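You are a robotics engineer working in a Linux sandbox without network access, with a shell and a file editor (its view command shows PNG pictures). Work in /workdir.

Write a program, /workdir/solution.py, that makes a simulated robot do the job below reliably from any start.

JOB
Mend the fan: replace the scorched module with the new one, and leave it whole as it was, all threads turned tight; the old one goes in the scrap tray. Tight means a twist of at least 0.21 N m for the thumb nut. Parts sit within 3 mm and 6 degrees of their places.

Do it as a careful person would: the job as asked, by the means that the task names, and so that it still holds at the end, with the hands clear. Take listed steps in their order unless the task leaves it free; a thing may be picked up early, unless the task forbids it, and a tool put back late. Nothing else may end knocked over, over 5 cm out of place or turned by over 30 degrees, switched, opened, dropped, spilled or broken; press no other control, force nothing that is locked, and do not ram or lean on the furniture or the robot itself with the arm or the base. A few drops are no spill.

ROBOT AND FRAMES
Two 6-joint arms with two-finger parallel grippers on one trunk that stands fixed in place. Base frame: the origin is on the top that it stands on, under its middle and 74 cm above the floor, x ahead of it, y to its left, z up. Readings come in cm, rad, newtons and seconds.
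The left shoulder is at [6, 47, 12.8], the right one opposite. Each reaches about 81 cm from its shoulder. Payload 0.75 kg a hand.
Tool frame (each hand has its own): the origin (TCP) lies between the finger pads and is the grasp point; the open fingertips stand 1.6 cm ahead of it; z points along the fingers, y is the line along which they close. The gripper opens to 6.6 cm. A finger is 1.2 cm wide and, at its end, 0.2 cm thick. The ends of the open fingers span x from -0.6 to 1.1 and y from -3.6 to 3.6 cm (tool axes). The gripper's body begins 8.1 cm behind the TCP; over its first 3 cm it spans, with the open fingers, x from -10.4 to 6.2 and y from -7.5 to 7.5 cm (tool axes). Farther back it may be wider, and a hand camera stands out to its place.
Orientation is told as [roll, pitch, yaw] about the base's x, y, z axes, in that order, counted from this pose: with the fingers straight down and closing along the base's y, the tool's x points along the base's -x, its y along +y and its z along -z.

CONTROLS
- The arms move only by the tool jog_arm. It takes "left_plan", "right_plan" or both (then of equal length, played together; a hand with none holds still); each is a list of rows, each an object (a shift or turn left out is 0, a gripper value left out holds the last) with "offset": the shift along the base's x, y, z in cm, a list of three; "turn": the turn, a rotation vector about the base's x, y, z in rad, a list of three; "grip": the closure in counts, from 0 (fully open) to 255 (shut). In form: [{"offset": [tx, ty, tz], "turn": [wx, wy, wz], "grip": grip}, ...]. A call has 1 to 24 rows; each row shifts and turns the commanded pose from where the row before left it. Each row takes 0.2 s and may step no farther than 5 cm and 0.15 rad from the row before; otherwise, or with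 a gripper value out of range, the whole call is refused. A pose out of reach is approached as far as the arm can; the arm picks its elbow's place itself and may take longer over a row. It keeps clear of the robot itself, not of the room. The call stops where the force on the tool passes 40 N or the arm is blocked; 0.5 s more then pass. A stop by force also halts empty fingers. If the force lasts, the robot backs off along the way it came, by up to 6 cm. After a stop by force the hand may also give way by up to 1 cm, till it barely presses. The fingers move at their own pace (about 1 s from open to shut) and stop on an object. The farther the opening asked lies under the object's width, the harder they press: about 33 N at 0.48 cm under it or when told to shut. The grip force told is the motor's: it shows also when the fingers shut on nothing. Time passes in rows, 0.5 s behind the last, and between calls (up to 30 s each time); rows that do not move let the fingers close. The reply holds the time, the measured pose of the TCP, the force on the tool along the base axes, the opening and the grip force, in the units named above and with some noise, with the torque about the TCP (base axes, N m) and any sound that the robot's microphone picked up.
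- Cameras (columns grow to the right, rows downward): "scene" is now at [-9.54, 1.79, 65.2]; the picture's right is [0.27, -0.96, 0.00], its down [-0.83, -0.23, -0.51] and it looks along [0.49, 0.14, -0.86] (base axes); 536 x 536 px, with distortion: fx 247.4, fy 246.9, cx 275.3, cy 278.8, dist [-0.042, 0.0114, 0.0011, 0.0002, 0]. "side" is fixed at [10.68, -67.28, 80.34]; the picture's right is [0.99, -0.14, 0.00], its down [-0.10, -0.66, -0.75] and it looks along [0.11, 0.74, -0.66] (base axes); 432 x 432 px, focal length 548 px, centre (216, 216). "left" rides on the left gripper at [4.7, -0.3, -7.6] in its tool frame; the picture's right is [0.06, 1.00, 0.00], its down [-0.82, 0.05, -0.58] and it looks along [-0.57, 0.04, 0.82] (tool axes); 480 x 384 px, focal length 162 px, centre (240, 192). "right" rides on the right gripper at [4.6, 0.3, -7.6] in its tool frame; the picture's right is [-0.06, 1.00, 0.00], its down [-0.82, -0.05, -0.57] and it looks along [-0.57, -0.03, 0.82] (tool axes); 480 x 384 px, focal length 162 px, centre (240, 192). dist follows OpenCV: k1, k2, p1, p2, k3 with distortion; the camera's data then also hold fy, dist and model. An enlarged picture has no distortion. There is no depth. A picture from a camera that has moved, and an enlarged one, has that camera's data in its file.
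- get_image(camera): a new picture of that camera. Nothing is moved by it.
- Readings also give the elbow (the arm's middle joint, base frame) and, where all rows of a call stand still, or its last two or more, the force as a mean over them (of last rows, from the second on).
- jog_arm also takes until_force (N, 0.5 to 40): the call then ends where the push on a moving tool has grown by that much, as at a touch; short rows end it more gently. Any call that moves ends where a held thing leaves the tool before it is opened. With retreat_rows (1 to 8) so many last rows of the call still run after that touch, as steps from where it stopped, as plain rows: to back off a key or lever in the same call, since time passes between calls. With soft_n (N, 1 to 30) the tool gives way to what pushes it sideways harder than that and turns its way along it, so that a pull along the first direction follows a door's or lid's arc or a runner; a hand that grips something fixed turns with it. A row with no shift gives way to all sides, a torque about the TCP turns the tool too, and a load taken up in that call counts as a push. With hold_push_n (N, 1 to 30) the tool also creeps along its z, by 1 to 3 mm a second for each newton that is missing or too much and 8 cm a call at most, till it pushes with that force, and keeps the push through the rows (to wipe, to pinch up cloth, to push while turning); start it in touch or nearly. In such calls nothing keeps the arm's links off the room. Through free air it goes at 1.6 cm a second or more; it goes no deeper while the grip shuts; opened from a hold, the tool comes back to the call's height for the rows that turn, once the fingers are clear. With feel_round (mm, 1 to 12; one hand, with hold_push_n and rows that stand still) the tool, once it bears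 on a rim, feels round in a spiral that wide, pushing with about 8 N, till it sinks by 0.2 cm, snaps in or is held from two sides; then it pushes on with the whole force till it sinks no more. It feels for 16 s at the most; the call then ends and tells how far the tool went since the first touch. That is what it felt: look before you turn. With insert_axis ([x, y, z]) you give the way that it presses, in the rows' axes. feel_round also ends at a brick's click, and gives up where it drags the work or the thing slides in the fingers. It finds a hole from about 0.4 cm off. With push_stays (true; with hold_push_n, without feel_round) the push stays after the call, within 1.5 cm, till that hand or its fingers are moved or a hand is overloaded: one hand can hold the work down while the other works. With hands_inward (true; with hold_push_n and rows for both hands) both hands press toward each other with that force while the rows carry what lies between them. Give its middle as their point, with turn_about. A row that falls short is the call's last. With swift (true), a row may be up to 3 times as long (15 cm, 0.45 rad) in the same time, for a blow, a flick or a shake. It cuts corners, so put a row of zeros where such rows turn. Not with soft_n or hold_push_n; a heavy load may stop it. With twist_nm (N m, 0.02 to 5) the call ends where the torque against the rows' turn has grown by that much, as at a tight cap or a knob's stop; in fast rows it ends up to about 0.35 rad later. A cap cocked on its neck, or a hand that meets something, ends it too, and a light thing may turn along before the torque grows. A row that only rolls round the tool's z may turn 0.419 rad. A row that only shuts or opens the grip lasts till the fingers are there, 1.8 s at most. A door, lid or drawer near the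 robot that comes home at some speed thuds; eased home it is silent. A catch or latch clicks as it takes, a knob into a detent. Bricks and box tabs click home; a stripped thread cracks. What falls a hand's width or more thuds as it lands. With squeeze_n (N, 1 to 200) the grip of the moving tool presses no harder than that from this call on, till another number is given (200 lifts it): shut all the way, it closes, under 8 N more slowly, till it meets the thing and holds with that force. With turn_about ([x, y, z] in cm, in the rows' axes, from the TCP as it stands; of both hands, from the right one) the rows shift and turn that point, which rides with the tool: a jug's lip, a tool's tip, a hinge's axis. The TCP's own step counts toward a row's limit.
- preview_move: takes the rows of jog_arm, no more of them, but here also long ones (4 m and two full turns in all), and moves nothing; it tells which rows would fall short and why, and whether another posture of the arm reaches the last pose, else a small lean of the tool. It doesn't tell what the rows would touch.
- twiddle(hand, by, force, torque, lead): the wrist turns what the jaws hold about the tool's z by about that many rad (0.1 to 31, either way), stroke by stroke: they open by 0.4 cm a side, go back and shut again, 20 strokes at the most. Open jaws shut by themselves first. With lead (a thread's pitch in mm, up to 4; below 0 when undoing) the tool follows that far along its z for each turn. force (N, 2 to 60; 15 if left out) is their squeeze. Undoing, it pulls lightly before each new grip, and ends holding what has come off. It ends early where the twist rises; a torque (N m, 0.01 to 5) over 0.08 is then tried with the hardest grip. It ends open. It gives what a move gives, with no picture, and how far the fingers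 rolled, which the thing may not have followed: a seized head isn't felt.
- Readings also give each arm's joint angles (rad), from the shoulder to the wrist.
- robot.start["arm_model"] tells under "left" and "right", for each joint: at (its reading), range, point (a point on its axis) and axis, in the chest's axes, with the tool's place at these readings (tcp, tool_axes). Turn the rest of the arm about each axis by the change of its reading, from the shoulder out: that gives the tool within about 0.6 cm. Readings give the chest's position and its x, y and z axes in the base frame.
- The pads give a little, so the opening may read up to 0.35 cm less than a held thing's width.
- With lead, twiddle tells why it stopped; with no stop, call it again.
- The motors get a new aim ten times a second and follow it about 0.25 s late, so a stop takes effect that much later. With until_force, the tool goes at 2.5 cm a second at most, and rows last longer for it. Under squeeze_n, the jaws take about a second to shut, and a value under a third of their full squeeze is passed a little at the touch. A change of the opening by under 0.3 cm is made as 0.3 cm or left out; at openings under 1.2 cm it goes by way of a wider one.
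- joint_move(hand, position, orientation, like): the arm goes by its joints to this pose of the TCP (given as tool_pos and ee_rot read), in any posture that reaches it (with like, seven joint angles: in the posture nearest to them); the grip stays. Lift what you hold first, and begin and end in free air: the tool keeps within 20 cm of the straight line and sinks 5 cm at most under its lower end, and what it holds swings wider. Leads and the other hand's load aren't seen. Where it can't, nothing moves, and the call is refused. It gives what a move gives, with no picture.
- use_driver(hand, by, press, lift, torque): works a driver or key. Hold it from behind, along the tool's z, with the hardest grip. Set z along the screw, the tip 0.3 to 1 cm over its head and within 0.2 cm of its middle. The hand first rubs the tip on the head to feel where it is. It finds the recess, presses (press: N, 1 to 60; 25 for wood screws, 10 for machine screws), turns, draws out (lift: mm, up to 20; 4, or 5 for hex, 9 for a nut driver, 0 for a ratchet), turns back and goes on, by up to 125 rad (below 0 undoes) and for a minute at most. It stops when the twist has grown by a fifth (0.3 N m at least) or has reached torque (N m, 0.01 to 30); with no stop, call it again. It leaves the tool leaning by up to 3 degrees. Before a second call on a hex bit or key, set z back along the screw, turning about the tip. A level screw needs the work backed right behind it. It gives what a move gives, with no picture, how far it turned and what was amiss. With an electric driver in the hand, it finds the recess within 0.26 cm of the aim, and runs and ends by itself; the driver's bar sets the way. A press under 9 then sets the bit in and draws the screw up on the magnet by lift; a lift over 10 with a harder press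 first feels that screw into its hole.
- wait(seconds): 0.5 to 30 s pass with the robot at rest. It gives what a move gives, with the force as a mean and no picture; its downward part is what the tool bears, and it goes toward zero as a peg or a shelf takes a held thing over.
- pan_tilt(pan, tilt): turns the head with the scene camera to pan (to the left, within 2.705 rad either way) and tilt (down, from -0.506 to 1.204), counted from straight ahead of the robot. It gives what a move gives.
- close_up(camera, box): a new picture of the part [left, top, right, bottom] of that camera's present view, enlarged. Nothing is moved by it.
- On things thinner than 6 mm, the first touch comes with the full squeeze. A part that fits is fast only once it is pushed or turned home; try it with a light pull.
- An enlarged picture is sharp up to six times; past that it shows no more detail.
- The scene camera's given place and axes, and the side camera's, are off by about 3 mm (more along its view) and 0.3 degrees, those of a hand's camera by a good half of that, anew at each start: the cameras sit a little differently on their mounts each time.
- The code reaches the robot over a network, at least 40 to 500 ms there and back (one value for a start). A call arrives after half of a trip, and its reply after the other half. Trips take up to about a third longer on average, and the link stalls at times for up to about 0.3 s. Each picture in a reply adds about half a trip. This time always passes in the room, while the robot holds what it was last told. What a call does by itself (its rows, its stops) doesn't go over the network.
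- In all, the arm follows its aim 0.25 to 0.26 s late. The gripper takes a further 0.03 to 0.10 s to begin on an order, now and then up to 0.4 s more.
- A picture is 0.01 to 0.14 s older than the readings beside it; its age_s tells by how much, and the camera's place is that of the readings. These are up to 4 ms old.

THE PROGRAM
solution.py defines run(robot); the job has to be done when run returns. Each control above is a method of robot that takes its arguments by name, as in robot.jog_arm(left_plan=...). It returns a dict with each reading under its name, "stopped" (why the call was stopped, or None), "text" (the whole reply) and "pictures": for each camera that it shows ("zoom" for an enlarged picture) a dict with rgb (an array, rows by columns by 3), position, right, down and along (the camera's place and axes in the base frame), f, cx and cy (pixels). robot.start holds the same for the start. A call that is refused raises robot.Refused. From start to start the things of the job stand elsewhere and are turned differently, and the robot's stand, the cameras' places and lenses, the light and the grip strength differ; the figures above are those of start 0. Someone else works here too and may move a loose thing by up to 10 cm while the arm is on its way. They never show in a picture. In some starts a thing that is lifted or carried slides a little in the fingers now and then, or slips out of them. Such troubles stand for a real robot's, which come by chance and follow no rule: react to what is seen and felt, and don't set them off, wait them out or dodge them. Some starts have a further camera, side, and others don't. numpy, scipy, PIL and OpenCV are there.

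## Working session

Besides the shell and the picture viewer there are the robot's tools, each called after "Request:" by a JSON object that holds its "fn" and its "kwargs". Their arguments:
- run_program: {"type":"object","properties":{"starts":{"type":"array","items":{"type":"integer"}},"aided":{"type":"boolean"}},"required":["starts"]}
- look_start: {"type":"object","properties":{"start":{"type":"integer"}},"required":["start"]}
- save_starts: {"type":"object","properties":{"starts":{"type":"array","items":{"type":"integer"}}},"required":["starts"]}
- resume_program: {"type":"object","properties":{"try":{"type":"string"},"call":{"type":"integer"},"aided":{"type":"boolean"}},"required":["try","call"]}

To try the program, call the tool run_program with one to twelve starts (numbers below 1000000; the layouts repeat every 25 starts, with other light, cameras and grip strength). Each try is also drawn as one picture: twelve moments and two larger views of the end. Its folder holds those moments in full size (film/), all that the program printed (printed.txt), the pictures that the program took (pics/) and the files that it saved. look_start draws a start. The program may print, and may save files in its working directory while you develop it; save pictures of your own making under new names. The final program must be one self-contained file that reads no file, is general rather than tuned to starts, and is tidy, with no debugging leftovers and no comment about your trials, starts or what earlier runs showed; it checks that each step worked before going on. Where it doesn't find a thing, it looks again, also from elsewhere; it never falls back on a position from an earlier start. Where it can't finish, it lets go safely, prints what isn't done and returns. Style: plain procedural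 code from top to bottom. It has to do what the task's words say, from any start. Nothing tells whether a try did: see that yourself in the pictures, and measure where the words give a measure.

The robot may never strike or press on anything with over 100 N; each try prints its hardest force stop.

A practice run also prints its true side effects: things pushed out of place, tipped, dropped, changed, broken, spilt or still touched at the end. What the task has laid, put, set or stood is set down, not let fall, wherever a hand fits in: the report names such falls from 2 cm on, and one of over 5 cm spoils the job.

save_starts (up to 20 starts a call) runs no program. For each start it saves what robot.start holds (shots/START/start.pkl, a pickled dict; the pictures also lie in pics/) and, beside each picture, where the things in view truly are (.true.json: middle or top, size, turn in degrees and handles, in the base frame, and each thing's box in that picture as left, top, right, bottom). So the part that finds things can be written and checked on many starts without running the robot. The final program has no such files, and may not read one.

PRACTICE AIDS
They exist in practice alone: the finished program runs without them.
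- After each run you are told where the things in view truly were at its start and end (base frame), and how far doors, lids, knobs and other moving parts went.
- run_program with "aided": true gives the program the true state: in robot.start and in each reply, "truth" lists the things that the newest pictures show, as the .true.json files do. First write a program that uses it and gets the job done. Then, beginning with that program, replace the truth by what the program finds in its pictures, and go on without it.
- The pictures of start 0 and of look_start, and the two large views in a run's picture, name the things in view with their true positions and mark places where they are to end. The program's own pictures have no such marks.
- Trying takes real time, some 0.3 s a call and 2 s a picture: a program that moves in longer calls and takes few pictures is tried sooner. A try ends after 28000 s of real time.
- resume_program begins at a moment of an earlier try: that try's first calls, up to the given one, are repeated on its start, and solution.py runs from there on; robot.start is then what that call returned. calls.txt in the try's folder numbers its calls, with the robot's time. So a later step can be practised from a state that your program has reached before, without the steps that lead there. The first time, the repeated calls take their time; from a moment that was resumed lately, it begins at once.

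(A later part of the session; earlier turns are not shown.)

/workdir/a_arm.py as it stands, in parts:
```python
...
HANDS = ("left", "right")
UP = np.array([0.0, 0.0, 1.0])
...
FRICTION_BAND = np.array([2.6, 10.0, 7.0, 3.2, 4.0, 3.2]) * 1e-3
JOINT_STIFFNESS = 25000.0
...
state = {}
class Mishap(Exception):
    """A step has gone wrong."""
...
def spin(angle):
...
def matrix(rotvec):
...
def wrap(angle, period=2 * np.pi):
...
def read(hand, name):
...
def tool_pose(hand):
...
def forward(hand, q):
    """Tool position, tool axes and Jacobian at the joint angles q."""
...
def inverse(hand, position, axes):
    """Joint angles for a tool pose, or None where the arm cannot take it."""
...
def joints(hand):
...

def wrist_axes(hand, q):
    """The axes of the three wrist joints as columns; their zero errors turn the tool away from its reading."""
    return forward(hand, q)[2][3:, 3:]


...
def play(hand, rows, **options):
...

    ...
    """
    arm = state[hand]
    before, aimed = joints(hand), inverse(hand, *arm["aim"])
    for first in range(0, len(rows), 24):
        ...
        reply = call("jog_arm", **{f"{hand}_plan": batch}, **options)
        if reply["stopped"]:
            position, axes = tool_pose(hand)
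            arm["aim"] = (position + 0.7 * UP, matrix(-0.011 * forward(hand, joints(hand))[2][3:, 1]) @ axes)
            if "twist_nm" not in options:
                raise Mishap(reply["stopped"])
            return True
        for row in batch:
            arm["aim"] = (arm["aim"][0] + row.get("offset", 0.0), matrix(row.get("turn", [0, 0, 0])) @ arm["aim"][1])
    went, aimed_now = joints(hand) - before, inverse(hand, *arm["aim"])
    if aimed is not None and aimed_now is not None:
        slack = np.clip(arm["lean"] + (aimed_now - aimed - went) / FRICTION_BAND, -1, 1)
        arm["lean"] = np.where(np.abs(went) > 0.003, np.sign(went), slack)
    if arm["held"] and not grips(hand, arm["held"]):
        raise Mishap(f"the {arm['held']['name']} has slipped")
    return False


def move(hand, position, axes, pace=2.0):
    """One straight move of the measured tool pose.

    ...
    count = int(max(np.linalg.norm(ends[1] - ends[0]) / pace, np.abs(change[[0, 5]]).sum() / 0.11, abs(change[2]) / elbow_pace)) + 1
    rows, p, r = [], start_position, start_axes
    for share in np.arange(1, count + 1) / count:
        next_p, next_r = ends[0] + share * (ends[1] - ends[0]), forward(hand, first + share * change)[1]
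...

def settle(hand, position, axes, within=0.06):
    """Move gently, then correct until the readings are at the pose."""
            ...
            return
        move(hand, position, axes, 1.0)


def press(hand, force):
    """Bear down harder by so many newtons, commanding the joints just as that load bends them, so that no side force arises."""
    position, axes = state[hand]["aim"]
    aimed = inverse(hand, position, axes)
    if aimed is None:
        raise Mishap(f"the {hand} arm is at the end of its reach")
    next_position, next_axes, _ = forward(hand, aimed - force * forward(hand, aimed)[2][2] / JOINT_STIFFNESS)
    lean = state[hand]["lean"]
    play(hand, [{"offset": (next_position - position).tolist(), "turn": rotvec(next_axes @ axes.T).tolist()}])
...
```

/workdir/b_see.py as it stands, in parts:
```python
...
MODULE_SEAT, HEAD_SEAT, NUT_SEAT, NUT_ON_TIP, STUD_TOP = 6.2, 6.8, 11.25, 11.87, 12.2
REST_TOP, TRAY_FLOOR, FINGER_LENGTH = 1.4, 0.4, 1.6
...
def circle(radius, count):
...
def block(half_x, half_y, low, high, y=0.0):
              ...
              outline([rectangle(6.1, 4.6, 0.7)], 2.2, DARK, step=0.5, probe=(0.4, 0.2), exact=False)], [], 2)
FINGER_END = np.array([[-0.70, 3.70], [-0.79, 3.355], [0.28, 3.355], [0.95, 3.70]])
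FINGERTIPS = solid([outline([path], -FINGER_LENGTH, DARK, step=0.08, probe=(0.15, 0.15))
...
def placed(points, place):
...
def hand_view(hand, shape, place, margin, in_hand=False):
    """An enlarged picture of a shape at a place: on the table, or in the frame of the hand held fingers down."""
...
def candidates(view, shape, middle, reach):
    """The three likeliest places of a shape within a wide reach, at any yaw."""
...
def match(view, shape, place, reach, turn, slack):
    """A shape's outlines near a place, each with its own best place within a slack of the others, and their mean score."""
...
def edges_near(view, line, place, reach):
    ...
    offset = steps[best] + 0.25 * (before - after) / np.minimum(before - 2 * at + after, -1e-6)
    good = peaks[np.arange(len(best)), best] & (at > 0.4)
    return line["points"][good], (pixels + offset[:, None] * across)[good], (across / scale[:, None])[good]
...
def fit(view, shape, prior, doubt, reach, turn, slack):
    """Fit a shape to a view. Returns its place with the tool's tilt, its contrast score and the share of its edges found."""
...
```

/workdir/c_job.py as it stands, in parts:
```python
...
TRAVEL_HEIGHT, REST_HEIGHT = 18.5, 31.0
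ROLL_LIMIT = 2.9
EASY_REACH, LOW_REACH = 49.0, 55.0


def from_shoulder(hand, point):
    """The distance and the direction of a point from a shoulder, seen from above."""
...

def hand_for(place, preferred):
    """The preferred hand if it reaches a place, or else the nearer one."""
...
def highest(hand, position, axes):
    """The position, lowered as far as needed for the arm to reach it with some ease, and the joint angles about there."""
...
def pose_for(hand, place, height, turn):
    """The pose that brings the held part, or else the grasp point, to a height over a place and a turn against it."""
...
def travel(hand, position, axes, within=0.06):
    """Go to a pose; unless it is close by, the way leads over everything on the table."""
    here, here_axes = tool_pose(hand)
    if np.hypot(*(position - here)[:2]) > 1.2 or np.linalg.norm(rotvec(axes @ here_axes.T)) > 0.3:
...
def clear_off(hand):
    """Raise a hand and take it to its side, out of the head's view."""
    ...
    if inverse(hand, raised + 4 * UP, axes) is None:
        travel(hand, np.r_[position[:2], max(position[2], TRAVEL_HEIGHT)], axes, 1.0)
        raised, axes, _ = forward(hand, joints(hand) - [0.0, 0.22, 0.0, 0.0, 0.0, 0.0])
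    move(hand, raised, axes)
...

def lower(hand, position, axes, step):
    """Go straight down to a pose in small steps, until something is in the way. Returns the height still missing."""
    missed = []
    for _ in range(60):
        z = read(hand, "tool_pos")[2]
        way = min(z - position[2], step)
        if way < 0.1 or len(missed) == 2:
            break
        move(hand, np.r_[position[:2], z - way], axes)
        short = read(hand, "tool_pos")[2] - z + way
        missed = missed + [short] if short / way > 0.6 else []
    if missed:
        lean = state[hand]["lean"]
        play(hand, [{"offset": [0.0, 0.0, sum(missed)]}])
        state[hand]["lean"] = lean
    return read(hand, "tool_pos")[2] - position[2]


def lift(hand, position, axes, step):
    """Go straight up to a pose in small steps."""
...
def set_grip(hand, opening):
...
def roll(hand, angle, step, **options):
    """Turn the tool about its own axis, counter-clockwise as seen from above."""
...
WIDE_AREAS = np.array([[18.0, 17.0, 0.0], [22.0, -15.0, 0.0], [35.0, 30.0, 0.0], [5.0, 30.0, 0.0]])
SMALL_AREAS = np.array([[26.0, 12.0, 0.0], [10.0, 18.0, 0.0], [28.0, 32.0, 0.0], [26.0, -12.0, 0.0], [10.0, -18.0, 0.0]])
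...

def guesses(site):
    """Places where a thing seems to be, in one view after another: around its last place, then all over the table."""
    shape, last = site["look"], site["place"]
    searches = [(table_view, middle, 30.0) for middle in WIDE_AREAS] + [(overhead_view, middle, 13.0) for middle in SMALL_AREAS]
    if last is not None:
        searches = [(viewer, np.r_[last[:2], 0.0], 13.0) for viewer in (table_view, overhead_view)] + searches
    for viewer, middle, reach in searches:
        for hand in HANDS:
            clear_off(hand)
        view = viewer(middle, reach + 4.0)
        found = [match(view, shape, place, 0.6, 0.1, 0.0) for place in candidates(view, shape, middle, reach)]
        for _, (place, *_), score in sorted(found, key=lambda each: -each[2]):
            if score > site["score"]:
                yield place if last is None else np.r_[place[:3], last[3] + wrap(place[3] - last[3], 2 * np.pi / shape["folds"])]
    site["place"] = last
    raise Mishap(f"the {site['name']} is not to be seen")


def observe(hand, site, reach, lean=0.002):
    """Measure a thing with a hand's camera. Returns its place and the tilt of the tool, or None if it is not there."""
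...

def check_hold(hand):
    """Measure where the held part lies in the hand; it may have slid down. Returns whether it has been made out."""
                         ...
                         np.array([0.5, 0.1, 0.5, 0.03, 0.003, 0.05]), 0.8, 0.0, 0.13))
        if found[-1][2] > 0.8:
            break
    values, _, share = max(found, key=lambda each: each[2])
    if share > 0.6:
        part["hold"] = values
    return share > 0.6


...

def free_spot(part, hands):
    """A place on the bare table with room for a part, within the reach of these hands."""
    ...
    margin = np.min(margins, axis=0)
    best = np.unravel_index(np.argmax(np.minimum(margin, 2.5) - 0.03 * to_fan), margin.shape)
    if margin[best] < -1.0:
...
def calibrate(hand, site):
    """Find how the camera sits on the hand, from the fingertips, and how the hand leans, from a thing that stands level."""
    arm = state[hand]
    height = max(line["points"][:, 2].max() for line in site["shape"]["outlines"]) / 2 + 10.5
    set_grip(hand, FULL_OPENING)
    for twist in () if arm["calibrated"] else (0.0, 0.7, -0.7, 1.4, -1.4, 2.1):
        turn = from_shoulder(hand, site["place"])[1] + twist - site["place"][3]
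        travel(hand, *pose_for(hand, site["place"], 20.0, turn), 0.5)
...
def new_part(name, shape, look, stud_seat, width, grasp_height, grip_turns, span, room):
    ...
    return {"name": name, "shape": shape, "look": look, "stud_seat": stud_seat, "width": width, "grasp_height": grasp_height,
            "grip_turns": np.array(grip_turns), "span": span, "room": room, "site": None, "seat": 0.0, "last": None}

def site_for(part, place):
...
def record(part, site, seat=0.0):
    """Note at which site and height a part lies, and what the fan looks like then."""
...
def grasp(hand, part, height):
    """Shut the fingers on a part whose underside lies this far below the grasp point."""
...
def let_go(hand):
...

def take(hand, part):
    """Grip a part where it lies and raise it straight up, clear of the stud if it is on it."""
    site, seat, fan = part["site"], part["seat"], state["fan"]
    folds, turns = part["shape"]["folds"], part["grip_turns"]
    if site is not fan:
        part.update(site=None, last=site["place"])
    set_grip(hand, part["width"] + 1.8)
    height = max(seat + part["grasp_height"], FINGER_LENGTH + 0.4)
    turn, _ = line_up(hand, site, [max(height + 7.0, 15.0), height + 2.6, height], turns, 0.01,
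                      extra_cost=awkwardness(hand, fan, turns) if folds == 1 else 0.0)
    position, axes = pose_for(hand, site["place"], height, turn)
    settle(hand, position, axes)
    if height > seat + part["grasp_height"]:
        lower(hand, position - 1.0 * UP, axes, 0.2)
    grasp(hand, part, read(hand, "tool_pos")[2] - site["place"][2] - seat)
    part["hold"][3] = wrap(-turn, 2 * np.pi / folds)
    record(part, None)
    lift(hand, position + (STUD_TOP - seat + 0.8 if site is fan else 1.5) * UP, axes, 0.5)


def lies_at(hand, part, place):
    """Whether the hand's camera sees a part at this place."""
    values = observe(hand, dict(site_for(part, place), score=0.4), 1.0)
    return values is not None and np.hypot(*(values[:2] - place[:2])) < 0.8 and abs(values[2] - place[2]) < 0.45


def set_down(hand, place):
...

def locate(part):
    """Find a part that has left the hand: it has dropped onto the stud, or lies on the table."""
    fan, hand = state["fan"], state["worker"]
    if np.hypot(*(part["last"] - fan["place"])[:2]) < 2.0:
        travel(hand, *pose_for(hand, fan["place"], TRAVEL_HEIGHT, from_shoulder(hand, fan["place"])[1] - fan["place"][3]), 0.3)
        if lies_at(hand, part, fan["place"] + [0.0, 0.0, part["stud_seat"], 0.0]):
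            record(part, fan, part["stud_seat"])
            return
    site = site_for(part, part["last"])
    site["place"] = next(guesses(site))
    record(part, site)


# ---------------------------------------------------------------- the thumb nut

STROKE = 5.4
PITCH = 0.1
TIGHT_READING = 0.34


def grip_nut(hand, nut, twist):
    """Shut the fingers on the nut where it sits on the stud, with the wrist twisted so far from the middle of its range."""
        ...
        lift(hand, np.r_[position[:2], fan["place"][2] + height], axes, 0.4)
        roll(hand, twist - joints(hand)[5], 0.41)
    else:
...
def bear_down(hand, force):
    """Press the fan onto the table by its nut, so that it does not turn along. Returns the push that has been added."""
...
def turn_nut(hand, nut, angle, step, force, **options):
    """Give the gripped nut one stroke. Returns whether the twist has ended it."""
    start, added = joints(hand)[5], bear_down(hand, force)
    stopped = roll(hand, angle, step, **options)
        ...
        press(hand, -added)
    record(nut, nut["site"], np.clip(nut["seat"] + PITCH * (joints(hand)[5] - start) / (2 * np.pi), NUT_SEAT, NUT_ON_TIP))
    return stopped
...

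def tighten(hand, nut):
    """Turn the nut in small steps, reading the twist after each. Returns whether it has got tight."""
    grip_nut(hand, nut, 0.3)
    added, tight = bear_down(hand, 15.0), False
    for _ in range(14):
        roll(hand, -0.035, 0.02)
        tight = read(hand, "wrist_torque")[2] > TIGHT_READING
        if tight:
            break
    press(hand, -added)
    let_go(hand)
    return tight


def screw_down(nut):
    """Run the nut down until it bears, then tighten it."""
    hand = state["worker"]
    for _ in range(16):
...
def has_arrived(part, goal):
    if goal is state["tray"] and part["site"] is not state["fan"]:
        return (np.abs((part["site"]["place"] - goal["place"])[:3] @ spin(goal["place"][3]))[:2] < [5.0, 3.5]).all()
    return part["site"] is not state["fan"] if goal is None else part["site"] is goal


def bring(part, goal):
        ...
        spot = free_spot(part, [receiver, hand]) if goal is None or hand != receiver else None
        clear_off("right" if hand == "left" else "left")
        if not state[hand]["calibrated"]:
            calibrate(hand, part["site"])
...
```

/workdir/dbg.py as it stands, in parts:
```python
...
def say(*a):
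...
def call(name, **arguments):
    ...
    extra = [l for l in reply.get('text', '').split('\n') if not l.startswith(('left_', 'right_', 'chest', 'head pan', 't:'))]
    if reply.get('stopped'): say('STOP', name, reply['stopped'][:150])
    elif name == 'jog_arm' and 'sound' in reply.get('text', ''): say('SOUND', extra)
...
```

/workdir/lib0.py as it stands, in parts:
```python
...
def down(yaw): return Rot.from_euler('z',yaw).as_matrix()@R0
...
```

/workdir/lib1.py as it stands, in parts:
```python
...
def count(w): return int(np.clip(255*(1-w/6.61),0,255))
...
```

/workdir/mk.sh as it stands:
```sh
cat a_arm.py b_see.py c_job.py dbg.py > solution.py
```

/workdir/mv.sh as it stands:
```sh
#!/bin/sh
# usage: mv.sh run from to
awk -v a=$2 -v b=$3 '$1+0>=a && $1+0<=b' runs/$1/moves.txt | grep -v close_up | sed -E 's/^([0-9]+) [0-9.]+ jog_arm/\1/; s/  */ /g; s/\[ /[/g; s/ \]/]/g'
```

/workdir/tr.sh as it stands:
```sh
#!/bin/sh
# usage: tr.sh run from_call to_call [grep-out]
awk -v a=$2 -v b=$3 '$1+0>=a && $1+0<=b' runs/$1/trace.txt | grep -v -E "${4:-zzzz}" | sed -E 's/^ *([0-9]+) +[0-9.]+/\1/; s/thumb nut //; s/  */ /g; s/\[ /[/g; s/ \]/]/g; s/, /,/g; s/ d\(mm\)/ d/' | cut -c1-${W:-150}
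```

```bash
cd /workdir && mkdir -p old/v20 && cp a_arm.py b_see.py c_job.py dbg.py old/v20/ && python - <<'E'
import re
def sub(fn, pairs):
    s=open(fn).read()
    for a,b in pairs:
        assert s.count(a)==1,(fn,s.count(a),a[:70])
        s=s.replace(a,b)
    open(fn,'w').write(s)
def between(fn,a,b,new):
    s=open(fn).read(); i=s.index(a); j=s.index(b,i)
    open(fn,'w').write(s[:i]+new+s[j:])

sub('a_arm.py',[
('''def wrist_axes(hand, q):''','''def aimed_joints(hand):
    q = inverse(hand, *state[hand]["aim"])
    return joints(hand) if q is None else q


def wrist_axes(hand, q):'''),
('''    before, aimed = joints(hand), inverse(hand, *arm["aim"])''','''    before, aimed = joints(hand), aimed_joints(hand)'''),
('''        if reply["stopped"]:
            position, axes = tool_pose(hand)
            arm["aim"] = (position + 0.7 * UP, matrix(-0.011 * forward(hand, joints(hand))[2][3:, 1]) @ axes)
            if "twist_nm" not in options:
                raise Mishap(reply["stopped"])
            return True
        for row in batch:
            arm["aim"] = (arm["aim"][0] + row.get("offset", 0.0), matrix(row.get("turn", [0, 0, 0])) @ arm["aim"][1])
    went, aimed_now = joints(hand) - before, inverse(hand, *arm["aim"])
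    if aimed is not None and aimed_now is not None:
        slack = np.clip(arm["lean"] + (aimed_now - aimed - went) / FRICTION_BAND, -1, 1)
        arm["lean"] = np.where(np.abs(went) > 0.003, np.sign(went), slack)
''','''        for row in batch:
            arm["aim"] = (arm["aim"][0] + row.get("offset", 0.0), matrix(row.get("turn", [0, 0, 0])) @ arm["aim"][1])
        if reply["stopped"] or f"{hand} hand out of reach" in reply["text"]:
            position, axes = tool_pose(hand)
            arm["aim"] = (position + 0.7 * UP, matrix(-0.011 * forward(hand, joints(hand))[2][3:, 1]) @ axes)
        if reply["stopped"]:
            if "twist_nm" not in options:
                raise Mishap(reply["stopped"])
            return True
    went = joints(hand) - before
    slack = np.clip(arm["lean"] + (aimed_joints(hand) - aimed - went) / FRICTION_BAND, -1, 1)
    arm["lean"] = np.where(np.abs(went) > 0.003, np.sign(went), slack)
'''),
('''    arm = state[hand]
    start_position, start_axes = arm["aim"]
    aimed, goal = inverse(hand, start_position, start_axes), inverse(hand, position, axes)
    if goal is None or aimed is None:
''','''    arm, aimed, goal = state[hand], aimed_joints(hand), inverse(hand, position, axes)
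    if goal is None:
'''),
('''    rows, p, r = [], start_position, start_axes
''','''    rows, (p, r, _) = [], forward(hand, aimed)
'''),
('''        move(hand, position, axes, 1.0)
''','''        if read(hand, "contact_force")[2] > 15.0:
            break
        move(hand, position, axes, 0.6)
    if np.linalg.norm(position - read(hand, "tool_pos")) > 2 * within + 0.4:
        raise Mishap(f"something is in the way of the {hand} hand")
'''),
('''    position, axes = state[hand]["aim"]
    aimed = inverse(hand, position, axes)
    if aimed is None:
        raise Mishap(f"the {hand} arm is at the end of its reach")
    next_position, next_axes, _ = forward(hand, aimed - force * forward(hand, aimed)[2][2] / JOINT_STIFFNESS)
''','''    aimed = aimed_joints(hand)
    position, axes, jacobian = forward(hand, aimed)
    next_position, next_axes, _ = forward(hand, aimed - force * jacobian[2] / JOINT_STIFFNESS)
'''),
])
sub('b_see.py',[
('''(at > 0.4)''','''(at > max(0.4, 0.06 * np.percentile(at, 75)))'''),
])
sub('c_job.py',[
('''def hand_for(place, preferred):''','''def wrist_twist(hand):
    """How far the wrist is turned from the middle of its range, counter-clockwise as seen from above."""
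    return wrap(read(hand, "ee_rot")[2] - from_shoulder(hand, read(hand, "tool_pos"))[1])


def hand_for(place, preferred):'''),
('''    """Go to a pose; unless it is close by, the way leads over everything on the table."""
''','''    """Go to a pose, with the other hand out of the way; unless it is close by, the way leads over everything on the table."""
    clear_off("right" if hand == "left" else "left")
'''),
('''        travel(hand, np.r_[position[:2], max(position[2], TRAVEL_HEIGHT)], axes, 1.0)
''','''        move(hand, highest(hand, np.r_[position[:2], max(position[2], TRAVEL_HEIGHT)], axes)[0], axes)
'''),
('''        clear_off("right" if hand == "left" else "left")
        if not state[hand]["calibrated"]''','''        if not state[hand]["calibrated"]'''),
('''        roll(hand, twist - joints(hand)[5], 0.41)''','''        roll(hand, twist - wrist_twist(hand), 0.41)'''),
('''    start, added = joints(hand)[5], bear_down(hand, force)''','''    start, added = wrist_twist(hand), bear_down(hand, force)'''),
('''(joints(hand)[5] - start)''','''(wrist_twist(hand) - start)'''),
('''        if found[-1][2] > 0.8:
            break
    values, _, share = max(found, key=lambda each: each[2])
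    if share > 0.6:
        part["hold"] = values
    return share > 0.6
''','''XXX'''),
])
between('c_job.py','def lower(','def lift(','''def lower(hand, position, axes, step):
    """Go straight down to a pose in small steps, until something is in the way. Returns the height still missing."""
    stalls = 0
    for _ in range(60):
        z = read(hand, "tool_pos")[2]
        way = min(z - position[2], step)
        if way < 0.1:
            break
        move(hand, np.r_[position[:2], z - way], axes)
        stalls = stalls + 1 if z - read(hand, "tool_pos")[2] < 0.4 * way else 0
        push = read(hand, "contact_force")[2]
        if push + 2.2 * stalls > TOUCH:
            press(hand, min(3.0 - push, 0.0))
            break
    return read(hand, "tool_pos")[2] - position[2]


''')
sub('c_job.py',[('EASY_REACH, LOW_REACH = 49.0, 55.0\n','EASY_REACH, LOW_REACH = 49.0, 55.0\nTOUCH = 7.5\n')])
between('c_job.py','def guesses(','def observe(','''def guesses(site):
    """Places within reach where a thing seems to be, in one view after another: around its last place, then all over the table."""
    shape, last = site["look"], site["place"]
    searches = [(table_view, middle, 30.0) for middle in WIDE_AREAS] + [(overhead_view, middle, 13.0) for middle in SMALL_AREAS]
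    if last is not None:
        searches = [(viewer, np.r_[last[:2], 0.0], 13.0) for viewer in (table_view, overhead_view)] + searches
    for viewer, middle, reach in searches:
        for hand in HANDS:
            clear_off(hand)
        view = viewer(middle, reach + 4.0)
        found = [match(view, shape, place, 0.6, 0.1, 0.0) for place in candidates(view, shape, middle, reach)]
        for _, (place, *_), score in sorted(found, key=lambda each: -each[2]):
            if score > site["score"] and min(from_shoulder(hand, place)[0] for hand in HANDS) < LOW_REACH + 1.5:
                yield place if last is None else np.r_[place[:3], last[3] + wrap(place[3] - last[3], 2 * np.pi / shape["folds"])]
    raise Mishap(f"the {site['name']} is not to be seen")


''')
between('c_job.py','def check_hold(','def free_spot(','''def look_down(hand, site, reach):
    """Measure a thing from travelling height, with the wrist straight."""
    place = site["place"]
    travel(hand, *pose_for(hand, np.r_[place[:2], 0.0, from_shoulder(hand, place)[1]], TRAVEL_HEIGHT, 0.0), 0.3)
    return observe(hand, site, reach, 0.01 if state[hand]["calibrated"] else 0.1)


def seek(site):
    """Look for a thing until a hand's camera bears a guess out."""
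    for place in guesses(site):
        values = look_down(hand_for(place, state["worker"]), dict(site, place=place), 3.0)
        if values is not None:
            site["place"] = site["home"] = values[:4]
            return


def check_hold(hand):
    """Measure where the held part lies in the hand; it may have slid down. Returns whether it has been made out."""
    part = state[hand]["held"]
    view = hand_view(hand, part["shape"], part["hold"], 1.4, in_hand=True)
    for slide in (0.0, 0.6, 1.2, 1.8):
        values, _, share = fit(view, part["shape"], part["hold"] - [0.0, 0.0, slide, 0.0, 0.0, 0.0],
                               np.array([0.5, 0.1, 0.5, 0.03, 0.003, 0.05]), 0.8, 0.0, 0.13)
        if share > 0.65:
            part["hold"] = values
            return True
    return False


def obstacles(site):
    """Points on top of the head's post and of the things that lie around a site."""
    points = [np.c_[circle(2.3, 12), np.full(13, REST_HEIGHT)]]
    for other in [state["fan"], state["tray"]] + [part["site"] for part in state["parts"]]:
        if other is not None and other is not site and other["place"] is not None:
            ridges = [np.linspace([*low[:2], high[2]], high, 9) for low, high in other["shape"]["blocks"]]
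            points.append(placed(np.vstack([line["points"] for line in other["shape"]["outlines"]] + ridges), other["place"]))
    return np.vstack(points)


def awkwardness(hand, site, turns):
    """For each turn of the hand down at a site: how far it twists the wrist, and how near the hand comes to other things."""
    held = state[hand]["held"]
    yaws = site["place"][3] + np.array(turns) - (held["hold"][3] if held else 0.0)
    twists = np.abs(wrap(yaws - from_shoulder(hand, site["place"])[1]))
    around = obstacles(site) - site["place"][:3] - 2.0 * UP
    gaps = np.array([min(np.maximum(low - points, points - high).max(axis=1).min() for low, high in HAND_BODY)
                     for points in (around @ spin(yaw) for yaw in yaws)])
    return 100 * (twists > ROLL_LIMIT) + twists + 5 * np.maximum(1.5 - gaps, 0.0)


def line_up(hand, site, heights, turns, lean=0.002, level=0, extra_cost=0.0):
    """Come down over a site, correcting by the hand's camera at each of the heights; it is sought anew if it has gone.

    Returns the turn chosen and the tilt of the tool as it was last seen.
    """
    turn, searches = None, 0
    for _ in range(14):
        if turn is None:
            turn = turns[np.argmin(awkwardness(hand, site, turns) + extra_cost)]
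        travel(hand, *pose_for(hand, site["place"], heights[level], turn), 0.06 if level == len(heights) - 1 else 0.15)
        if state[hand]["held"] and not check_hold(hand):
            raise Mishap(f"the {state[hand]['held']['name']} lies askew in the fingers")
        values = observe(hand, site, 1.0 if level else 3.0, lean)
        shift = np.inf if values is None else np.hypot(*(values[:2] - site["place"][:2]))
        if values is not None:
            site.update(place=values[:4], home=values[:4] if site["home"] is None else site["home"])
        elif level == 0:
            searches += 1
            if searches > 2:
                break
            seek(site)
        if shift > 0.7:
            level, turn = 0, None
        elif level < len(heights) - 1:
            level += 1
        else:
            return turn, values[4:]
    raise Mishap(f"the hand does not come into line with the {site['name']}")


''')
sub('b_see.py',[('''FINGER_END = np''','''HAND_BODY = np.array([block(1.2, 3.9, -FINGER_LENGTH, 40.0), block(2.2, 5.2, 2.5, 40.0), block(2.5, 7.5, 7.0, 40.0),
                      [[-6.2, -2.2, 7.2], [0.0, 2.2, 40.0]], [[0.0, -2.8, 8.0], [10.4, 2.8, 40.0]]])
FINGER_END = np''')])
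sub('c_job.py',[
('''    best = np.unravel_index(np.argmax(np.minimum(margin, 2.5) - 0.03 * to_fan), margin.shape)''',
 '''    merit = np.minimum(margin, 2.5) - 0.06 * np.abs(to_fan - 24) + 0.06 * np.minimum(headroom, 18)
    best = np.unravel_index(np.argmax(merit), margin.shape)'''),
('''"grip_turns": np.array(grip_turns), "span": span, "room": room, "site": None, "seat": 0.0, "last": None}''',
 '''"grip_turns": np.array(grip_turns), "span": span, "room": room, "site": None, "seat": 0.0, "last": None, "tried": []}'''),
])
between('c_job.py','def take(','def lies_at(','''def take(hand, part):
    """Grip a part where it lies and raise it straight up, clear of the stud if it is on it.

    A flat part is gripped as deep as the fingertips can go beside it. A grip that has failed is not the first choice again.
    """
    site, seat, fan, folds = part["site"], part["seat"], state["fan"], part["shape"]["folds"]
    turns = part["grip_turns"] if site is fan or folds == 1 else np.arange(folds) * 2 * np.pi / folds
    cost = 2.0 * np.array([part["tried"].count(turn) for turn in turns]) + (awkwardness(hand, fan, turns) if folds == 1 else 0.0)
    part["tried"].append(turns[np.argmin(awkwardness(hand, site, turns) + cost)])
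    if site is not fan:
        part.update(site=None, last=site["place"])
    set_grip(hand, part["width"] + 1.8)
    spare = max(FINGER_LENGTH + 0.4 - part["grasp_height"], 0.0)
    height = seat + part["grasp_height"] + spare
    turn, _ = line_up(hand, site, [max(height + 7.0, 15.0), height + 2.6, height], turns, 0.01, extra_cost=cost)
    position, axes = pose_for(hand, site["place"], height, turn)
    settle(hand, position, axes)
    if spare:
        lower(hand, position - spare * UP, axes, 0.2)
    grasp(hand, part, read(hand, "tool_pos")[2] - site["place"][2] - seat)
    part["hold"][3], part["tried"] = wrap(-turn, 2 * np.pi / folds), []
    record(part, None)
    lift(hand, position + (STUD_TOP - seat + 0.8 if site is fan else 1.5) * UP, axes, 0.5)


''')
between('c_job.py','def locate(','# ---------------------------------------------------------------- the thumb nut','''def locate(part):
    """Find a part that has left the hand: it has dropped onto the stud or beside it, or lies on the table."""
    fan = state["fan"]
    seated = fan["place"] + [0.0, 0.0, part["stud_seat"], 0.0]
    if np.hypot(*(part["last"] - seated)[:2]) < 3.0:
        values = look_down(state["worker"], dict(site_for(part, seated), score=0.4), 2.0)
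        if values is not None and np.linalg.norm(values[:3] - seated[:3]) < 0.55:
            return record(part, fan, part["stud_seat"])
        if values is not None:
            return record(part, dict(site_for(part, values[:4]), score=0.4))
    site = site_for(part, part["last"])
    seek(site)
    record(part, site)


''')
between('c_job.py','def tighten(','def screw_down(','''def tighten(hand, nut):
    """Turn the nut in small steps, reading the twist after each. Returns whether it has got tight.

    The readings hold the wrist's own friction too, and the fingers' if they slide down onto the head.
    """
    grip_nut(hand, nut, 0.3)
    height, added, twists = read(hand, "tool_pos")[2], bear_down(hand, 15.0), [0.0, 0.0]
    while len(twists) < 18 and np.mean(twists[-3:]) - WRIST_FRICTION < TIGHT + 0.09:
        roll(hand, -0.035, 0.02)
        twists.append(read(hand, "wrist_torque")[2])
    slid = read(hand, "tool_pos")[2] < height - 0.35
    press(hand, -added)
    let_go(hand)
    return np.mean(twists[-3:]) - WRIST_FRICTION > TIGHT + 0.03 and not slid


''')
sub('c_job.py',[('TIGHT_READING = 0.34\n','TIGHT, WRIST_FRICTION = 0.21, 0.08\n'),
('''    if goal is state["tray"] and part["site"] is not state["fan"]:
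        return (np.abs((part["site"]["place"] - goal["place"])[:3] @ spin(goal["place"][3]))[:2] < [5.0, 3.5]).all()
    return part["site"] is not state["fan"] if goal is None else part["site"] is goal
''','''    site = part["site"]
    if state["fan"] is site or state["fan"] is goal:
        return site is goal
    if goal is None:
        return site["place"][2] < 3.0
    return (np.abs((site["place"] - goal["place"])[:3] @ spin(goal["place"][3])) < [5.0, 3.5, 1.2]).all()
''')])
sub('dbg.py',[("""    if reply.get('stopped'):""","""    if 'out of reach' in reply.get('text', ''): say('SHORT', [l[:200] for l in extra if 'out of reach' in l])
    if reply.get('stopped'):""")])
E
sh mk.sh; python -c "import ast;ast.parse(open('solution.py').read())"; grep -n XXX c_job.py; python -m pyflakes solution.py 2>/dev/null | head
```

```text
(no output)
```

Request:
{"fn": "run_program", "kwargs": {"starts": [0,4,28,1,20,7], "aided": true}}

```text
start 0: the program ran to its end; ended at 867 s after 725 calls; force stops 0; side effects: none; picture: runs/026_start0/film.png
truly, at the start (base frame, cm): stove fan foot middle [30.6, 17.6, 6.1], turned -104.0 degrees; new module middle [13.4, 6.2, 1.7], turned -118.0 degrees; stove fan head middle [28.9, 18.0, 9.0], turned -104.0 degrees; thumb nut middle [30.6, 17.6, 12.0], turned -104.0 degrees; scrap top [13.3, 28.8, 0.4], turned -146.0 degrees; left curio cabinet left door middle [50.7, -62.7, 26.0], turned to 0.0 degrees (shut 0.0, open 100.0); green swivel arm middle [49.1, 42.1, 1.2], turned -45.0 degrees; scrap tray middle [13.3, 28.8, 1.1], turned -146.0 degrees; stove fan leaflet middle [36.7, -8.6, 13.3], turned -134.0 degrees; blue swivel arm middle [55.5, 48.4, 1.2], turned -45.0 degrees; tower knob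 middle [48.7, 61.0, 1.2], turned -135.0 degrees
truly, at the end (base frame, cm): stove fan foot middle [30.1, 17.6, 6.1], turned -108.0 degrees; new module middle [30.1, 17.6, 6.5], turned -108.0 degrees; stove fan head middle [28.4, 18.1, 9.0], turned -108.0 degrees; thumb nut middle [30.1, 17.6, 12.0], turned 72.0 degrees; scorched module middle [13.3, 28.5, 0.7], turned -56.0 degrees; scrap top [12.9, 28.2, 0.4], turned -146.0 degrees; left curio cabinet left door middle [50.7, -62.7, 26.0], turned to 0.0 degrees (shut 0.0, open 100.0); green swivel arm middle [49.1, 42.1, 1.2], turned -45.0 degrees; scrap tray middle [12.9, 28.2, 1.1], turned -146.0 degrees; tower knob middle [48.7, 61.0, 1.2], turned -135.0 degrees; blue swivel arm middle [55.5, 48.4, 1.2], turned -45.0 degrees; stove fan leaflet middle [36.7, -8.6, 13.3], turned -134.0 degrees; dog biscuit middle [53.7, 65.1, 0.8], turned -135.0 degrees
truly, parts that move: left curio cabinet left door turns from 0 (shut) to 100 (open) degrees: 0 at the start, 0 to 0 on the way, 0 at the end

start 4: the program ran to its end; ended at 306 s after 234 calls; force stops 2, the hardest at 40 N; side effects: none; picture: runs/026_start4/film.png
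truly, at the start (base frame, cm): stove fan foot middle [32.8, 0.0, 6.1], turned -140.0 degrees; new module middle [32.2, -13.6, 1.7], turned -92.0 degrees; stove fan head middle [31.7, 1.3, 9.0], turned -140.0 degrees; thumb nut middle [32.8, 0.0, 12.0], turned -140.0 degrees; scorched module middle [32.8, 0.0, 6.5], turned -140.0 degrees; scrap top [28.5, 23.5, 0.4], turned -83.0 degrees; module rest middle [32.2, -13.6, 0.7], turned -92.0 degrees; scrap tray middle [28.5, 23.5, 1.1], turned -83.0 degrees; stove fan leaflet middle [60.5, 13.9, 13.3], turned -92.0 degrees; green swivel arm middle [35.0, 44.5, 1.2], turned 0.0 degrees
truly, at the end (base frame, cm): stove fan foot middle [33.2, -0.2, 6.1], turned -140.0 degrees; new module middle [32.2, -13.6, 1.7], turned -92.0 degrees; stove fan head middle [32.0, 1.1, 9.0], turned -140.0 degrees; thumb nut middle [33.2, -0.2, 12.0], turned -140.0 degrees; scorched module middle [33.2, -0.2, 6.5], turned -140.0 degrees; scrap top [28.5, 23.5, 0.4], turned -83.0 degrees; green swivel arm middle [35.0, 44.5, 1.2], turned 0.0 degrees; blue swivel arm middle [35.0, 53.5, 1.2], turned 0.0 degrees; tower knob middle [21.3, 57.6, 1.2], turned -90.0 degrees; scrap tray middle [28.5, 23.5, 1.1], turned -83.0 degrees; dog biscuit middle [21.9, 64.0, 0.8], turned -90.0 degrees; module rest middle [32.2, -13.6, 0.7], turned -92.0 degrees; treat tower board middle [35.5, 75.0, 6.4], turned -90.0 degrees
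Trouble: something is in the way of the right hand
Trouble: something is in the way of the right hand
Trouble: stopped in row 3 (right hand): the force on the tool passed its limit at 40 N (the readings are from after the stop); the commanded pose is now the measured one
Trouble: something is in the way of the right hand
Trouble: something is in the way of the right hand
Trouble: stopped in row 1 (right hand): the force on the tool passed its limit at 40 N (the readings are from after the stop); the commanded pose is now the measured one
Not done: find the things; take the thumb nut off; take the head off; put the scorched module in the tray; put the new module on; put the head back; put the thumb nut back; tighten the thumb nut; stand the fan in its place; check the mended fan

start 28: the program ran to its end; ended at 1046 s after 758 calls; force stops 0; side effects: none; picture: runs/026_start28/film.png
truly, at the start (base frame, cm): stove fan foot middle [10.1, 20.5, 6.1], turned -145.0 degrees; new module middle [5.9, 7.3, 1.7], turned -119.0 degrees; stove fan head middle [9.1, 21.9, 9.0], turned -145.0 degrees; thumb nut middle [10.1, 20.5, 12.0], turned -145.0 degrees; scrap top [23.2, 34.3, 0.4], turned -117.0 degrees; left curio cabinet left door middle [50.7, -62.7, 26.0], turned to 0.0 degrees (shut 0.0, open 100.0); scrap tray middle [23.2, 34.3, 1.1], turned -117.0 degrees; green swivel arm middle [49.1, 42.1, 1.2], turned -45.0 degrees; model car middle [55.5, -52.7, 9.0], turned 120.0 degrees; blue swivel arm middle [55.5, 48.4, 1.2], turned -45.0 degrees; left cabinet third shelf left car rear wheel middle [58.4, -57.6, 7.4], turned to 0.0 degrees (shut 0.0, open 360.0); stove fan leaflet middle [28.7, -0.3, 13.3], turned -132.0 degrees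; tower knob middle [48.7, 61.0, 1.2], turned -135.0 degrees
truly, at the end (base frame, cm): stove fan foot middle [10.0, 21.4, 6.1], turned -147.0 degrees; new module middle [10.0, 21.4, 6.5], turned 32.0 degrees; stove fan head middle [9.1, 22.9, 9.0], turned -147.0 degrees; thumb nut middle [10.0, 21.4, 12.0], turned 5.0 degrees; scorched module middle [23.2, 34.3, 0.7], turned -27.0 degrees; scrap top [23.3, 34.4, 0.4], turned -117.0 degrees; left curio cabinet left door middle [50.7, -62.7, 26.0], turned to 0.0 degrees (shut 0.0, open 100.0); scrap tray middle [23.3, 34.4, 1.1], turned -117.0 degrees; green swivel arm middle [49.1, 42.1, 1.2], turned -45.0 degrees; model car middle [55.5, -52.7, 9.0], turned 120.0 degrees; tower knob middle [48.7, 61.0, 1.2], turned -135.0 degrees; blue swivel arm middle [55.5, 48.4, 1.2], turned -45.0 degrees; left cabinet third shelf left car rear wheel middle [58.4, -57.6, 7.4], turned to 0.0 degrees (shut 0.0, open 360.0); dog biscuit middle [53.7, 65.1, 0.8], turned -135.0 degrees
truly, parts that move: left curio cabinet left door turns from 0 (shut) to 100 (open) degrees: 0 at the start, 0 to 0 on the way, 0 at the end; left cabinet third shelf left car rear wheel turns from 0 (shut) to 360 (open) degrees: 0 at the start, 0 to 0 on the way, 0 at the end

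start 1: the program ran to its end; ended at 967 s after 718 calls; force stops 0; side effects: none; picture: runs/026_start1/film.png
truly, at the start (base frame, cm): stove fan foot middle [16.2, 19.7, 6.1], turned -87.0 degrees; new module middle [7.0, 5.5, 1.7], turned -121.0 degrees; stove fan head middle [14.5, 19.6, 9.0], turned -87.0 degrees; thumb nut middle [16.2, 19.7, 12.0], turned -87.0 degrees; scorched module middle [16.2, 19.7, 6.5], turned -87.0 degrees; scrap top [26.2, 32.9, 0.4], turned -125.0 degrees; left curio cabinet left door middle [50.7, -62.7, 26.0], turned to 0.0 degrees (shut 0.0, open 100.0); scrap tray middle [26.2, 32.9, 1.1], turned -125.0 degrees; green swivel arm middle [49.1, 42.1, 1.2], turned -45.0 degrees; stove fan leaflet middle [38.5, 0.3, 13.3], turned -136.0 degrees
truly, at the end (base frame, cm): stove fan foot middle [16.4, 20.0, 6.1], turned -91.0 degrees; new module middle [16.4, 20.0, 6.5], turned 90.0 degrees; stove fan head middle [14.7, 20.0, 9.0], turned -91.0 degrees; thumb nut middle [16.4, 20.0, 12.0], turned 24.0 degrees; scorched module middle [26.4, 32.8, 0.7], turned -36.0 degrees; scrap top [26.2, 32.9, 0.4], turned -125.0 degrees; left curio cabinet left door middle [50.7, -62.7, 26.0], turned to 0.0 degrees (shut 0.0, open 100.0); scrap tray middle [26.2, 32.9, 1.1], turned -125.0 degrees; green swivel arm middle [49.1, 42.1, 1.2], turned -45.0 degrees; tower knob middle [48.7, 61.0, 1.2], turned -135.0 degrees; blue swivel arm middle [55.5, 48.4, 1.2], turned -45.0 degrees; dog biscuit middle [53.7, 65.1, 0.8], turned -135.0 degrees
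truly, parts that move: left curio cabinet left door turns from 0 (shut) to 100 (open) degrees: 0 at the start, 0 to 0 on the way, 0 at the end

start 20: the program ran to its end; ended at 944 s after 720 calls; force stops 0; side effects: none; picture: runs/026_start20/film.png
truly, at the start (base frame, cm): stove fan foot middle [23.3, 12.7, 6.1], turned -107.0 degrees; new module middle [4.8, 7.8, 1.7], turned -138.0 degrees; stove fan head middle [21.7, 13.2, 9.0], turned -107.0 degrees; thumb nut middle [23.3, 12.7, 12.0], turned -107.0 degrees; scorched module middle [23.3, 12.7, 6.5], turned -107.0 degrees; scrap top [20.7, 32.3, 0.4], turned -158.0 degrees; scrap tray middle [20.7, 32.3, 1.1], turned -158.0 degrees; green swivel arm middle [49.1, 42.1, 1.2], turned -45.0 degrees; left curio cabinet left door middle [50.7, -62.7, 26.0], turned to 0.0 degrees (shut 0.0, open 100.0); tower knob middle [48.7, 61.0, 1.2], turned -135.0 degrees; blue swivel arm middle [55.5, 48.4, 1.2], turned -45.0 degrees; dog biscuit middle [53.7, 65.1, 0.8], turned -135.0 degrees; stove fan leaflet middle [27.9, -8.9, 13.3], turned -135.0 degrees
truly, at the end (base frame, cm): stove fan foot middle [22.6, 14.1, 6.1], turned -108.0 degrees; new module middle [22.6, 14.1, 6.5], turned 72.0 degrees; stove fan head middle [21.0, 14.6, 9.0], turned -108.0 degrees; thumb nut middle [22.6, 14.1, 12.0], turned -3.0 degrees; scorched module middle [20.9, 32.1, 0.7], turned -69.0 degrees; scrap top [20.7, 32.3, 0.4], turned -158.0 degrees; left curio cabinet left door middle [50.7, -62.7, 26.0], turned to 0.0 degrees (shut 0.0, open 100.0); scrap tray middle [20.7, 32.3, 1.1], turned -158.0 degrees; green swivel arm middle [49.1, 42.1, 1.2], turned -45.0 degrees; tower knob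 middle [48.7, 61.0, 1.2], turned -135.0 degrees; blue swivel arm middle [55.5, 48.4, 1.2], turned -45.0 degrees; stove fan leaflet middle [27.9, -8.9, 13.3], turned -135.0 degrees; dog biscuit middle [53.7, 65.1, 0.8], turned -135.0 degrees
truly, parts that move: left curio cabinet left door turns from 0 (shut) to 100 (open) degrees: 0 at the start, 0 to 0 on the way, 0 at the end

start 7: the program ran to its end; ended at 1071 s after 802 calls; force stops 0; side effects: none; picture: runs/026_start7/film.png
truly, at the start (base frame, cm): stove fan foot middle [22.8, 7.6, 6.1], turned -165.0 degrees; new module middle [9.3, 12.3, 1.7], turned -145.0 degrees; stove fan head middle [22.4, 9.3, 9.0], turned -165.0 degrees; thumb nut middle [22.8, 7.6, 12.0], turned -165.0 degrees; scrap top [26.3, 35.7, 0.4], turned -137.0 degrees; scrap tray middle [26.3, 35.7, 1.1], turned -137.0 degrees; green swivel arm middle [49.1, 42.1, 1.2], turned -45.0 degrees; left curio cabinet left door middle [50.7, -62.7, 26.0], turned to 0.0 degrees (shut 0.0, open 100.0); blue swivel arm middle [55.5, 48.4, 1.2], turned -45.0 degrees; model car middle [55.5, -52.7, 9.0], turned 120.0 degrees; tower knob middle [48.7, 61.0, 1.2], turned -135.0 degrees; module rest middle [9.3, 12.3, 0.7], turned -145.0 degrees; stove fan leaflet middle [38.4, -4.9, 13.3], turned -134.0 degrees; dog biscuit middle [53.7, 65.1, 0.8], turned -135.0 degrees
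truly, at the end (base frame, cm): stove fan foot middle [22.6, 8.2, 6.1], turned -167.0 degrees; new module middle [22.6, 8.2, 6.5], turned -77.0 degrees; stove fan head middle [22.2, 9.9, 9.0], turned -167.0 degrees; thumb nut middle [22.6, 8.2, 12.0], turned -35.0 degrees; scorched module middle [26.9, 36.1, 0.7], turned 133.0 degrees; scrap top [26.9, 36.1, 0.4], turned -138.0 degrees; left curio cabinet left door middle [50.7, -62.7, 26.0], turned to 0.0 degrees (shut 0.0, open 100.0); scrap tray middle [26.9, 36.1, 1.1], turned -138.0 degrees; green swivel arm middle [49.1, 42.1, 1.2], turned -45.0 degrees; model car middle [55.5, -52.7, 9.0], turned 120.0 degrees; tower knob middle [48.7, 61.0, 1.2], turned -135.0 degrees; blue swivel arm middle [55.5, 48.4, 1.2], turned -45.0 degrees; dog biscuit middle [53.7, 65.1, 0.8], turned -135.0 degrees; stove fan leaflet middle [38.4, -4.9, 13.3], turned -134.0 degrees
truly, parts that move: left curio cabinet left door turns from 0 (shut) to 100 (open) degrees: 0 at the start, 0 to 0 on the way, 0 at the end
Trouble: stopped in row 1 (left hand): the held thing left the tool; the commanded pose is now the measured one
```

```bash
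cd /workdir && W=180 ./tr.sh 026_start4 0 140 'search' | head -60; n=$(grep -E "PRINT" runs/026_start4/trace.txt | head -1 | awk '{print $1}'); ./mv.sh 026_start4 $((n-14)) $n
```

```text
7 guess fan [33.3 -0.1 0. 3.84] 
13 guess new module [32.08 -13.5 0. 0.] 
16 guess scrap tray [28.32 23.3 0. 1.68] 
16 > calibrate fan
22 fit#0 2 at [-0.08 -0.01 0.18] d [-0.77 -0.15 1.84] dyaw -0.0 tilt [0. 0.] sc 0.94 sh 0.98
30 PRINT Trouble: something is in the way of the right hand
30 > recover
32 < lift side [0. 0.] tcp [33.31 -0.04 17.43] F [12.3 21.2 5.] Tz -0.02
32 < recover foot=[32.8,0.0,6.1]/-140.0 head=[31.7,1.3,9.0]/-140.0 nut=[32.8,0.0,12.0]/-140.0 new=[32.2,-13.6,1.7]/-92.0 sco=[32.8,0.0,6.5]/-140.0
32 > calibrate fan
36 fit#1 2 at [0. -0. 0.] d [0. -0.01 0.01] dyaw -0.0 tilt [0. 0.] sc 0.94 sh 0.98
44 PRINT Trouble: something is in the way of the right hand
44 > recover
46 < lift side [0. 0.] tcp [33.37 -0.18 18.45] F [1.9 4.4 4.3] Tz 0.0
46 < recover foot=[32.8,0.0,6.1]/-140.0 head=[31.7,1.3,9.0]/-140.0 nut=[32.8,0.0,12.0]/-140.0 new=[32.2,-13.6,1.7]/-92.0 sco=[32.8,0.0,6.5]/-140.0
46 > calibrate fan
50 fit#2 2 at [0. 0. 0.] d [0.01 0. 0.01] dyaw -0.0 tilt [0. 0.] sc 0.94 sh 1.00
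56 fit#3 4 at [33.09 -0.14 -0.21] d [-2.08 -0.38 -2.12] dyaw -0.9 tilt [0.88 0.56] sc 0.99 sh 0.93
65 fit#4 4 at [32.96 -0.13 -0.14] d [-1.28 0.07 0.72] dyaw 0.2 tilt [0.07 -0.25] sc 1.00 sh 0.97
75 fit#5 4 at [33.06 -0.21 -0.15] d [1. -0.8 -0.08] dyaw -0.0 tilt [0.04 0.02] sc 0.93 sh 0.83
84 fit#6 4 at [33.08 -0.06 -0.21] d [0.14 1.51 -0.63] dyaw -0.2 tilt [0.01 0.01] sc 0.95 sh 0.96
84 < calibrate wrist [0.91 -0.57 0.24] mount [-0.18 0.44 1.76] [-0.01 0.11 0.]
84 > shift_fan thumb nut
87 fit#7 4 at [33.01 -0.14 -0.24] d [-0.64 -0.75 -0.25] dyaw 0.0 tilt [0.07 0.03] sc 0.96 sh 0.97
94 fit#8 4 at [33.04 -0.16 -0.17] d [0.22 -0.29 0.63] dyaw -0.0 tilt [0.06 0.01] sc 1.00 sh 0.98
101 < grasp w 2.94 tcp [33.02 -0.25 12.68] F [8. 17.4 3.9] Tz -0.01 foot=[32.9,0.0,6.1]/-140.0 nut=[32.9,0.0,12.0]/-140.0
109 < lift side [0.7 1.2] tcp [33.09 -0.13 13.77] F [7.5 12.7 -13.] Tz 0.0
110 STOP jog_arm stopped in row 3 (right hand): the force on the tool passed its limit at 40 N (the readings are from after the stop); the commanded pose is now the me
110 PRINT Trouble: stopped in row 3 (right hand): the force on the tool passed its limit at 40 N (the readings are from after the stop); the commanded pose is now the measured one
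110 > recover
114 < lower left 1.44 side [0.9 0.1] tcp [33.07 -0.42 12.68] F [2.7 3.8 4.1] Tz 0.0
121 < lift side [0.9 0.3] tcp [33.07 -0.4 17.48] F [-8.5 -16.7 -6.2] Tz 0.06
121 < recover foot=[32.9,-0.2,6.1]/-140.0 head=[31.8,1.2,9.0]/-140.0 nut=[32.9,-0.2,12.0]/-140.0 new=[32.2,-13.6,1.7]/-92.0 sco=[32.9,-0.2,6.5]/-140.0
121 > calibrate fan
131 fit#9 4 at [33.2 -0.3 -0.27] d [21.13 33. -0.57] dyaw -0.3 tilt [-0.08 0.02] sc 0.95 sh 0.97
138 PRINT Trouble: something is in the way of the right hand
138 > recover
140 < lift side [0. 0.] tcp [33.14 -0.21 18.48] F [-3. -5.7 -5.2] Tz 0.02
140 < recover foot=[32.9,-0.2,6.1]/-140.0 head=[31.8,1.2,9.0]/-140.0 nut=[32.9,-0.2,12.0]/-140.0 new=[32.2,-13.6,1.7]/-92.0 sco=[32.9,-0.2,6.5]/-140.0
140 > calibrate fan
17 1 d [0 0 0] p [29.97 -43.5 31.44] q6 0.147 F [6. 1.2 2.8] Tz 0.0 w 6.59
18 24 d [1.57 18.15 -6.06] p [31.01 -25.58 25.35] q6 0.279 F [-5.5 -5.9 -3.3] Tz 0.02 w 6.59
19 24 d [1.03 18.06 -5.98] p [32.03 -7.51 19.11] q6 0.12 F [-6.7 -9.6 -4.6] Tz -0.02 w 6.59
20 10 d [0.43 7.53 -2.49] p [32.7 0.1 16.5] q6 0.005 F [-8.8 -16.5 -5.5] Tz -0.04 w 6.59
21 5 d [0.61 -0.51 0.97] p [33.08 -0.34 17.45] q6 -0.003 F [-8.7 -16.2 -5.6] Tz -0.08 w 6.59
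23 3 d [-0.03 -0.06 0.44] p [33.08 -0.36 17.95] q6 -0.005 F [-9.3 -15.7 -5.1] Tz -0.04 w 6.59
24 4 d [0.3 0.37 -0.04] p [33.34 -0.02 17.9] q6 0.351 F [-7.8 -14.4 -6.] Tz 0.0 w 6.59
25 2 d [-0.06 -0.28 0.] p [33.3 -0.24 17.68] q6 0.34 F [-5.6 -7.3 -3.4] Tz -0.01 w 6.59
26 2 d [-0.1 0.31 0.62] p [33.39 -0.07 17.82] q6 0.349 F [-5.3 -8.3 -5.8] Tz 0.01 w 6.59
27 1 d [-0.23 -0.26 0.79] p [33.33 -0.16 17.89] q6 0.339 F [10.1 18. 2.7] Tz 0.01 w 6.59
28 3 d [-0.08 0.15 -0.69] p [33.06 -0.23 18.55] q6 0.351 F [-9.2 -15.7 -7.2] Tz 0.01 w 6.59
29 2 d [0.56 0.03 -1.01] p [33.38 -0.03 17.78] q6 0.346 F [-3. -3.3 0.9] Tz -0.01 w 6.59
30 2 d [-0.24 -0.1 1.24] p [33.29 0.01 17.39] q6 0.339 F [12.9 21.4 5.] Tz -0.04 w 6.59
```

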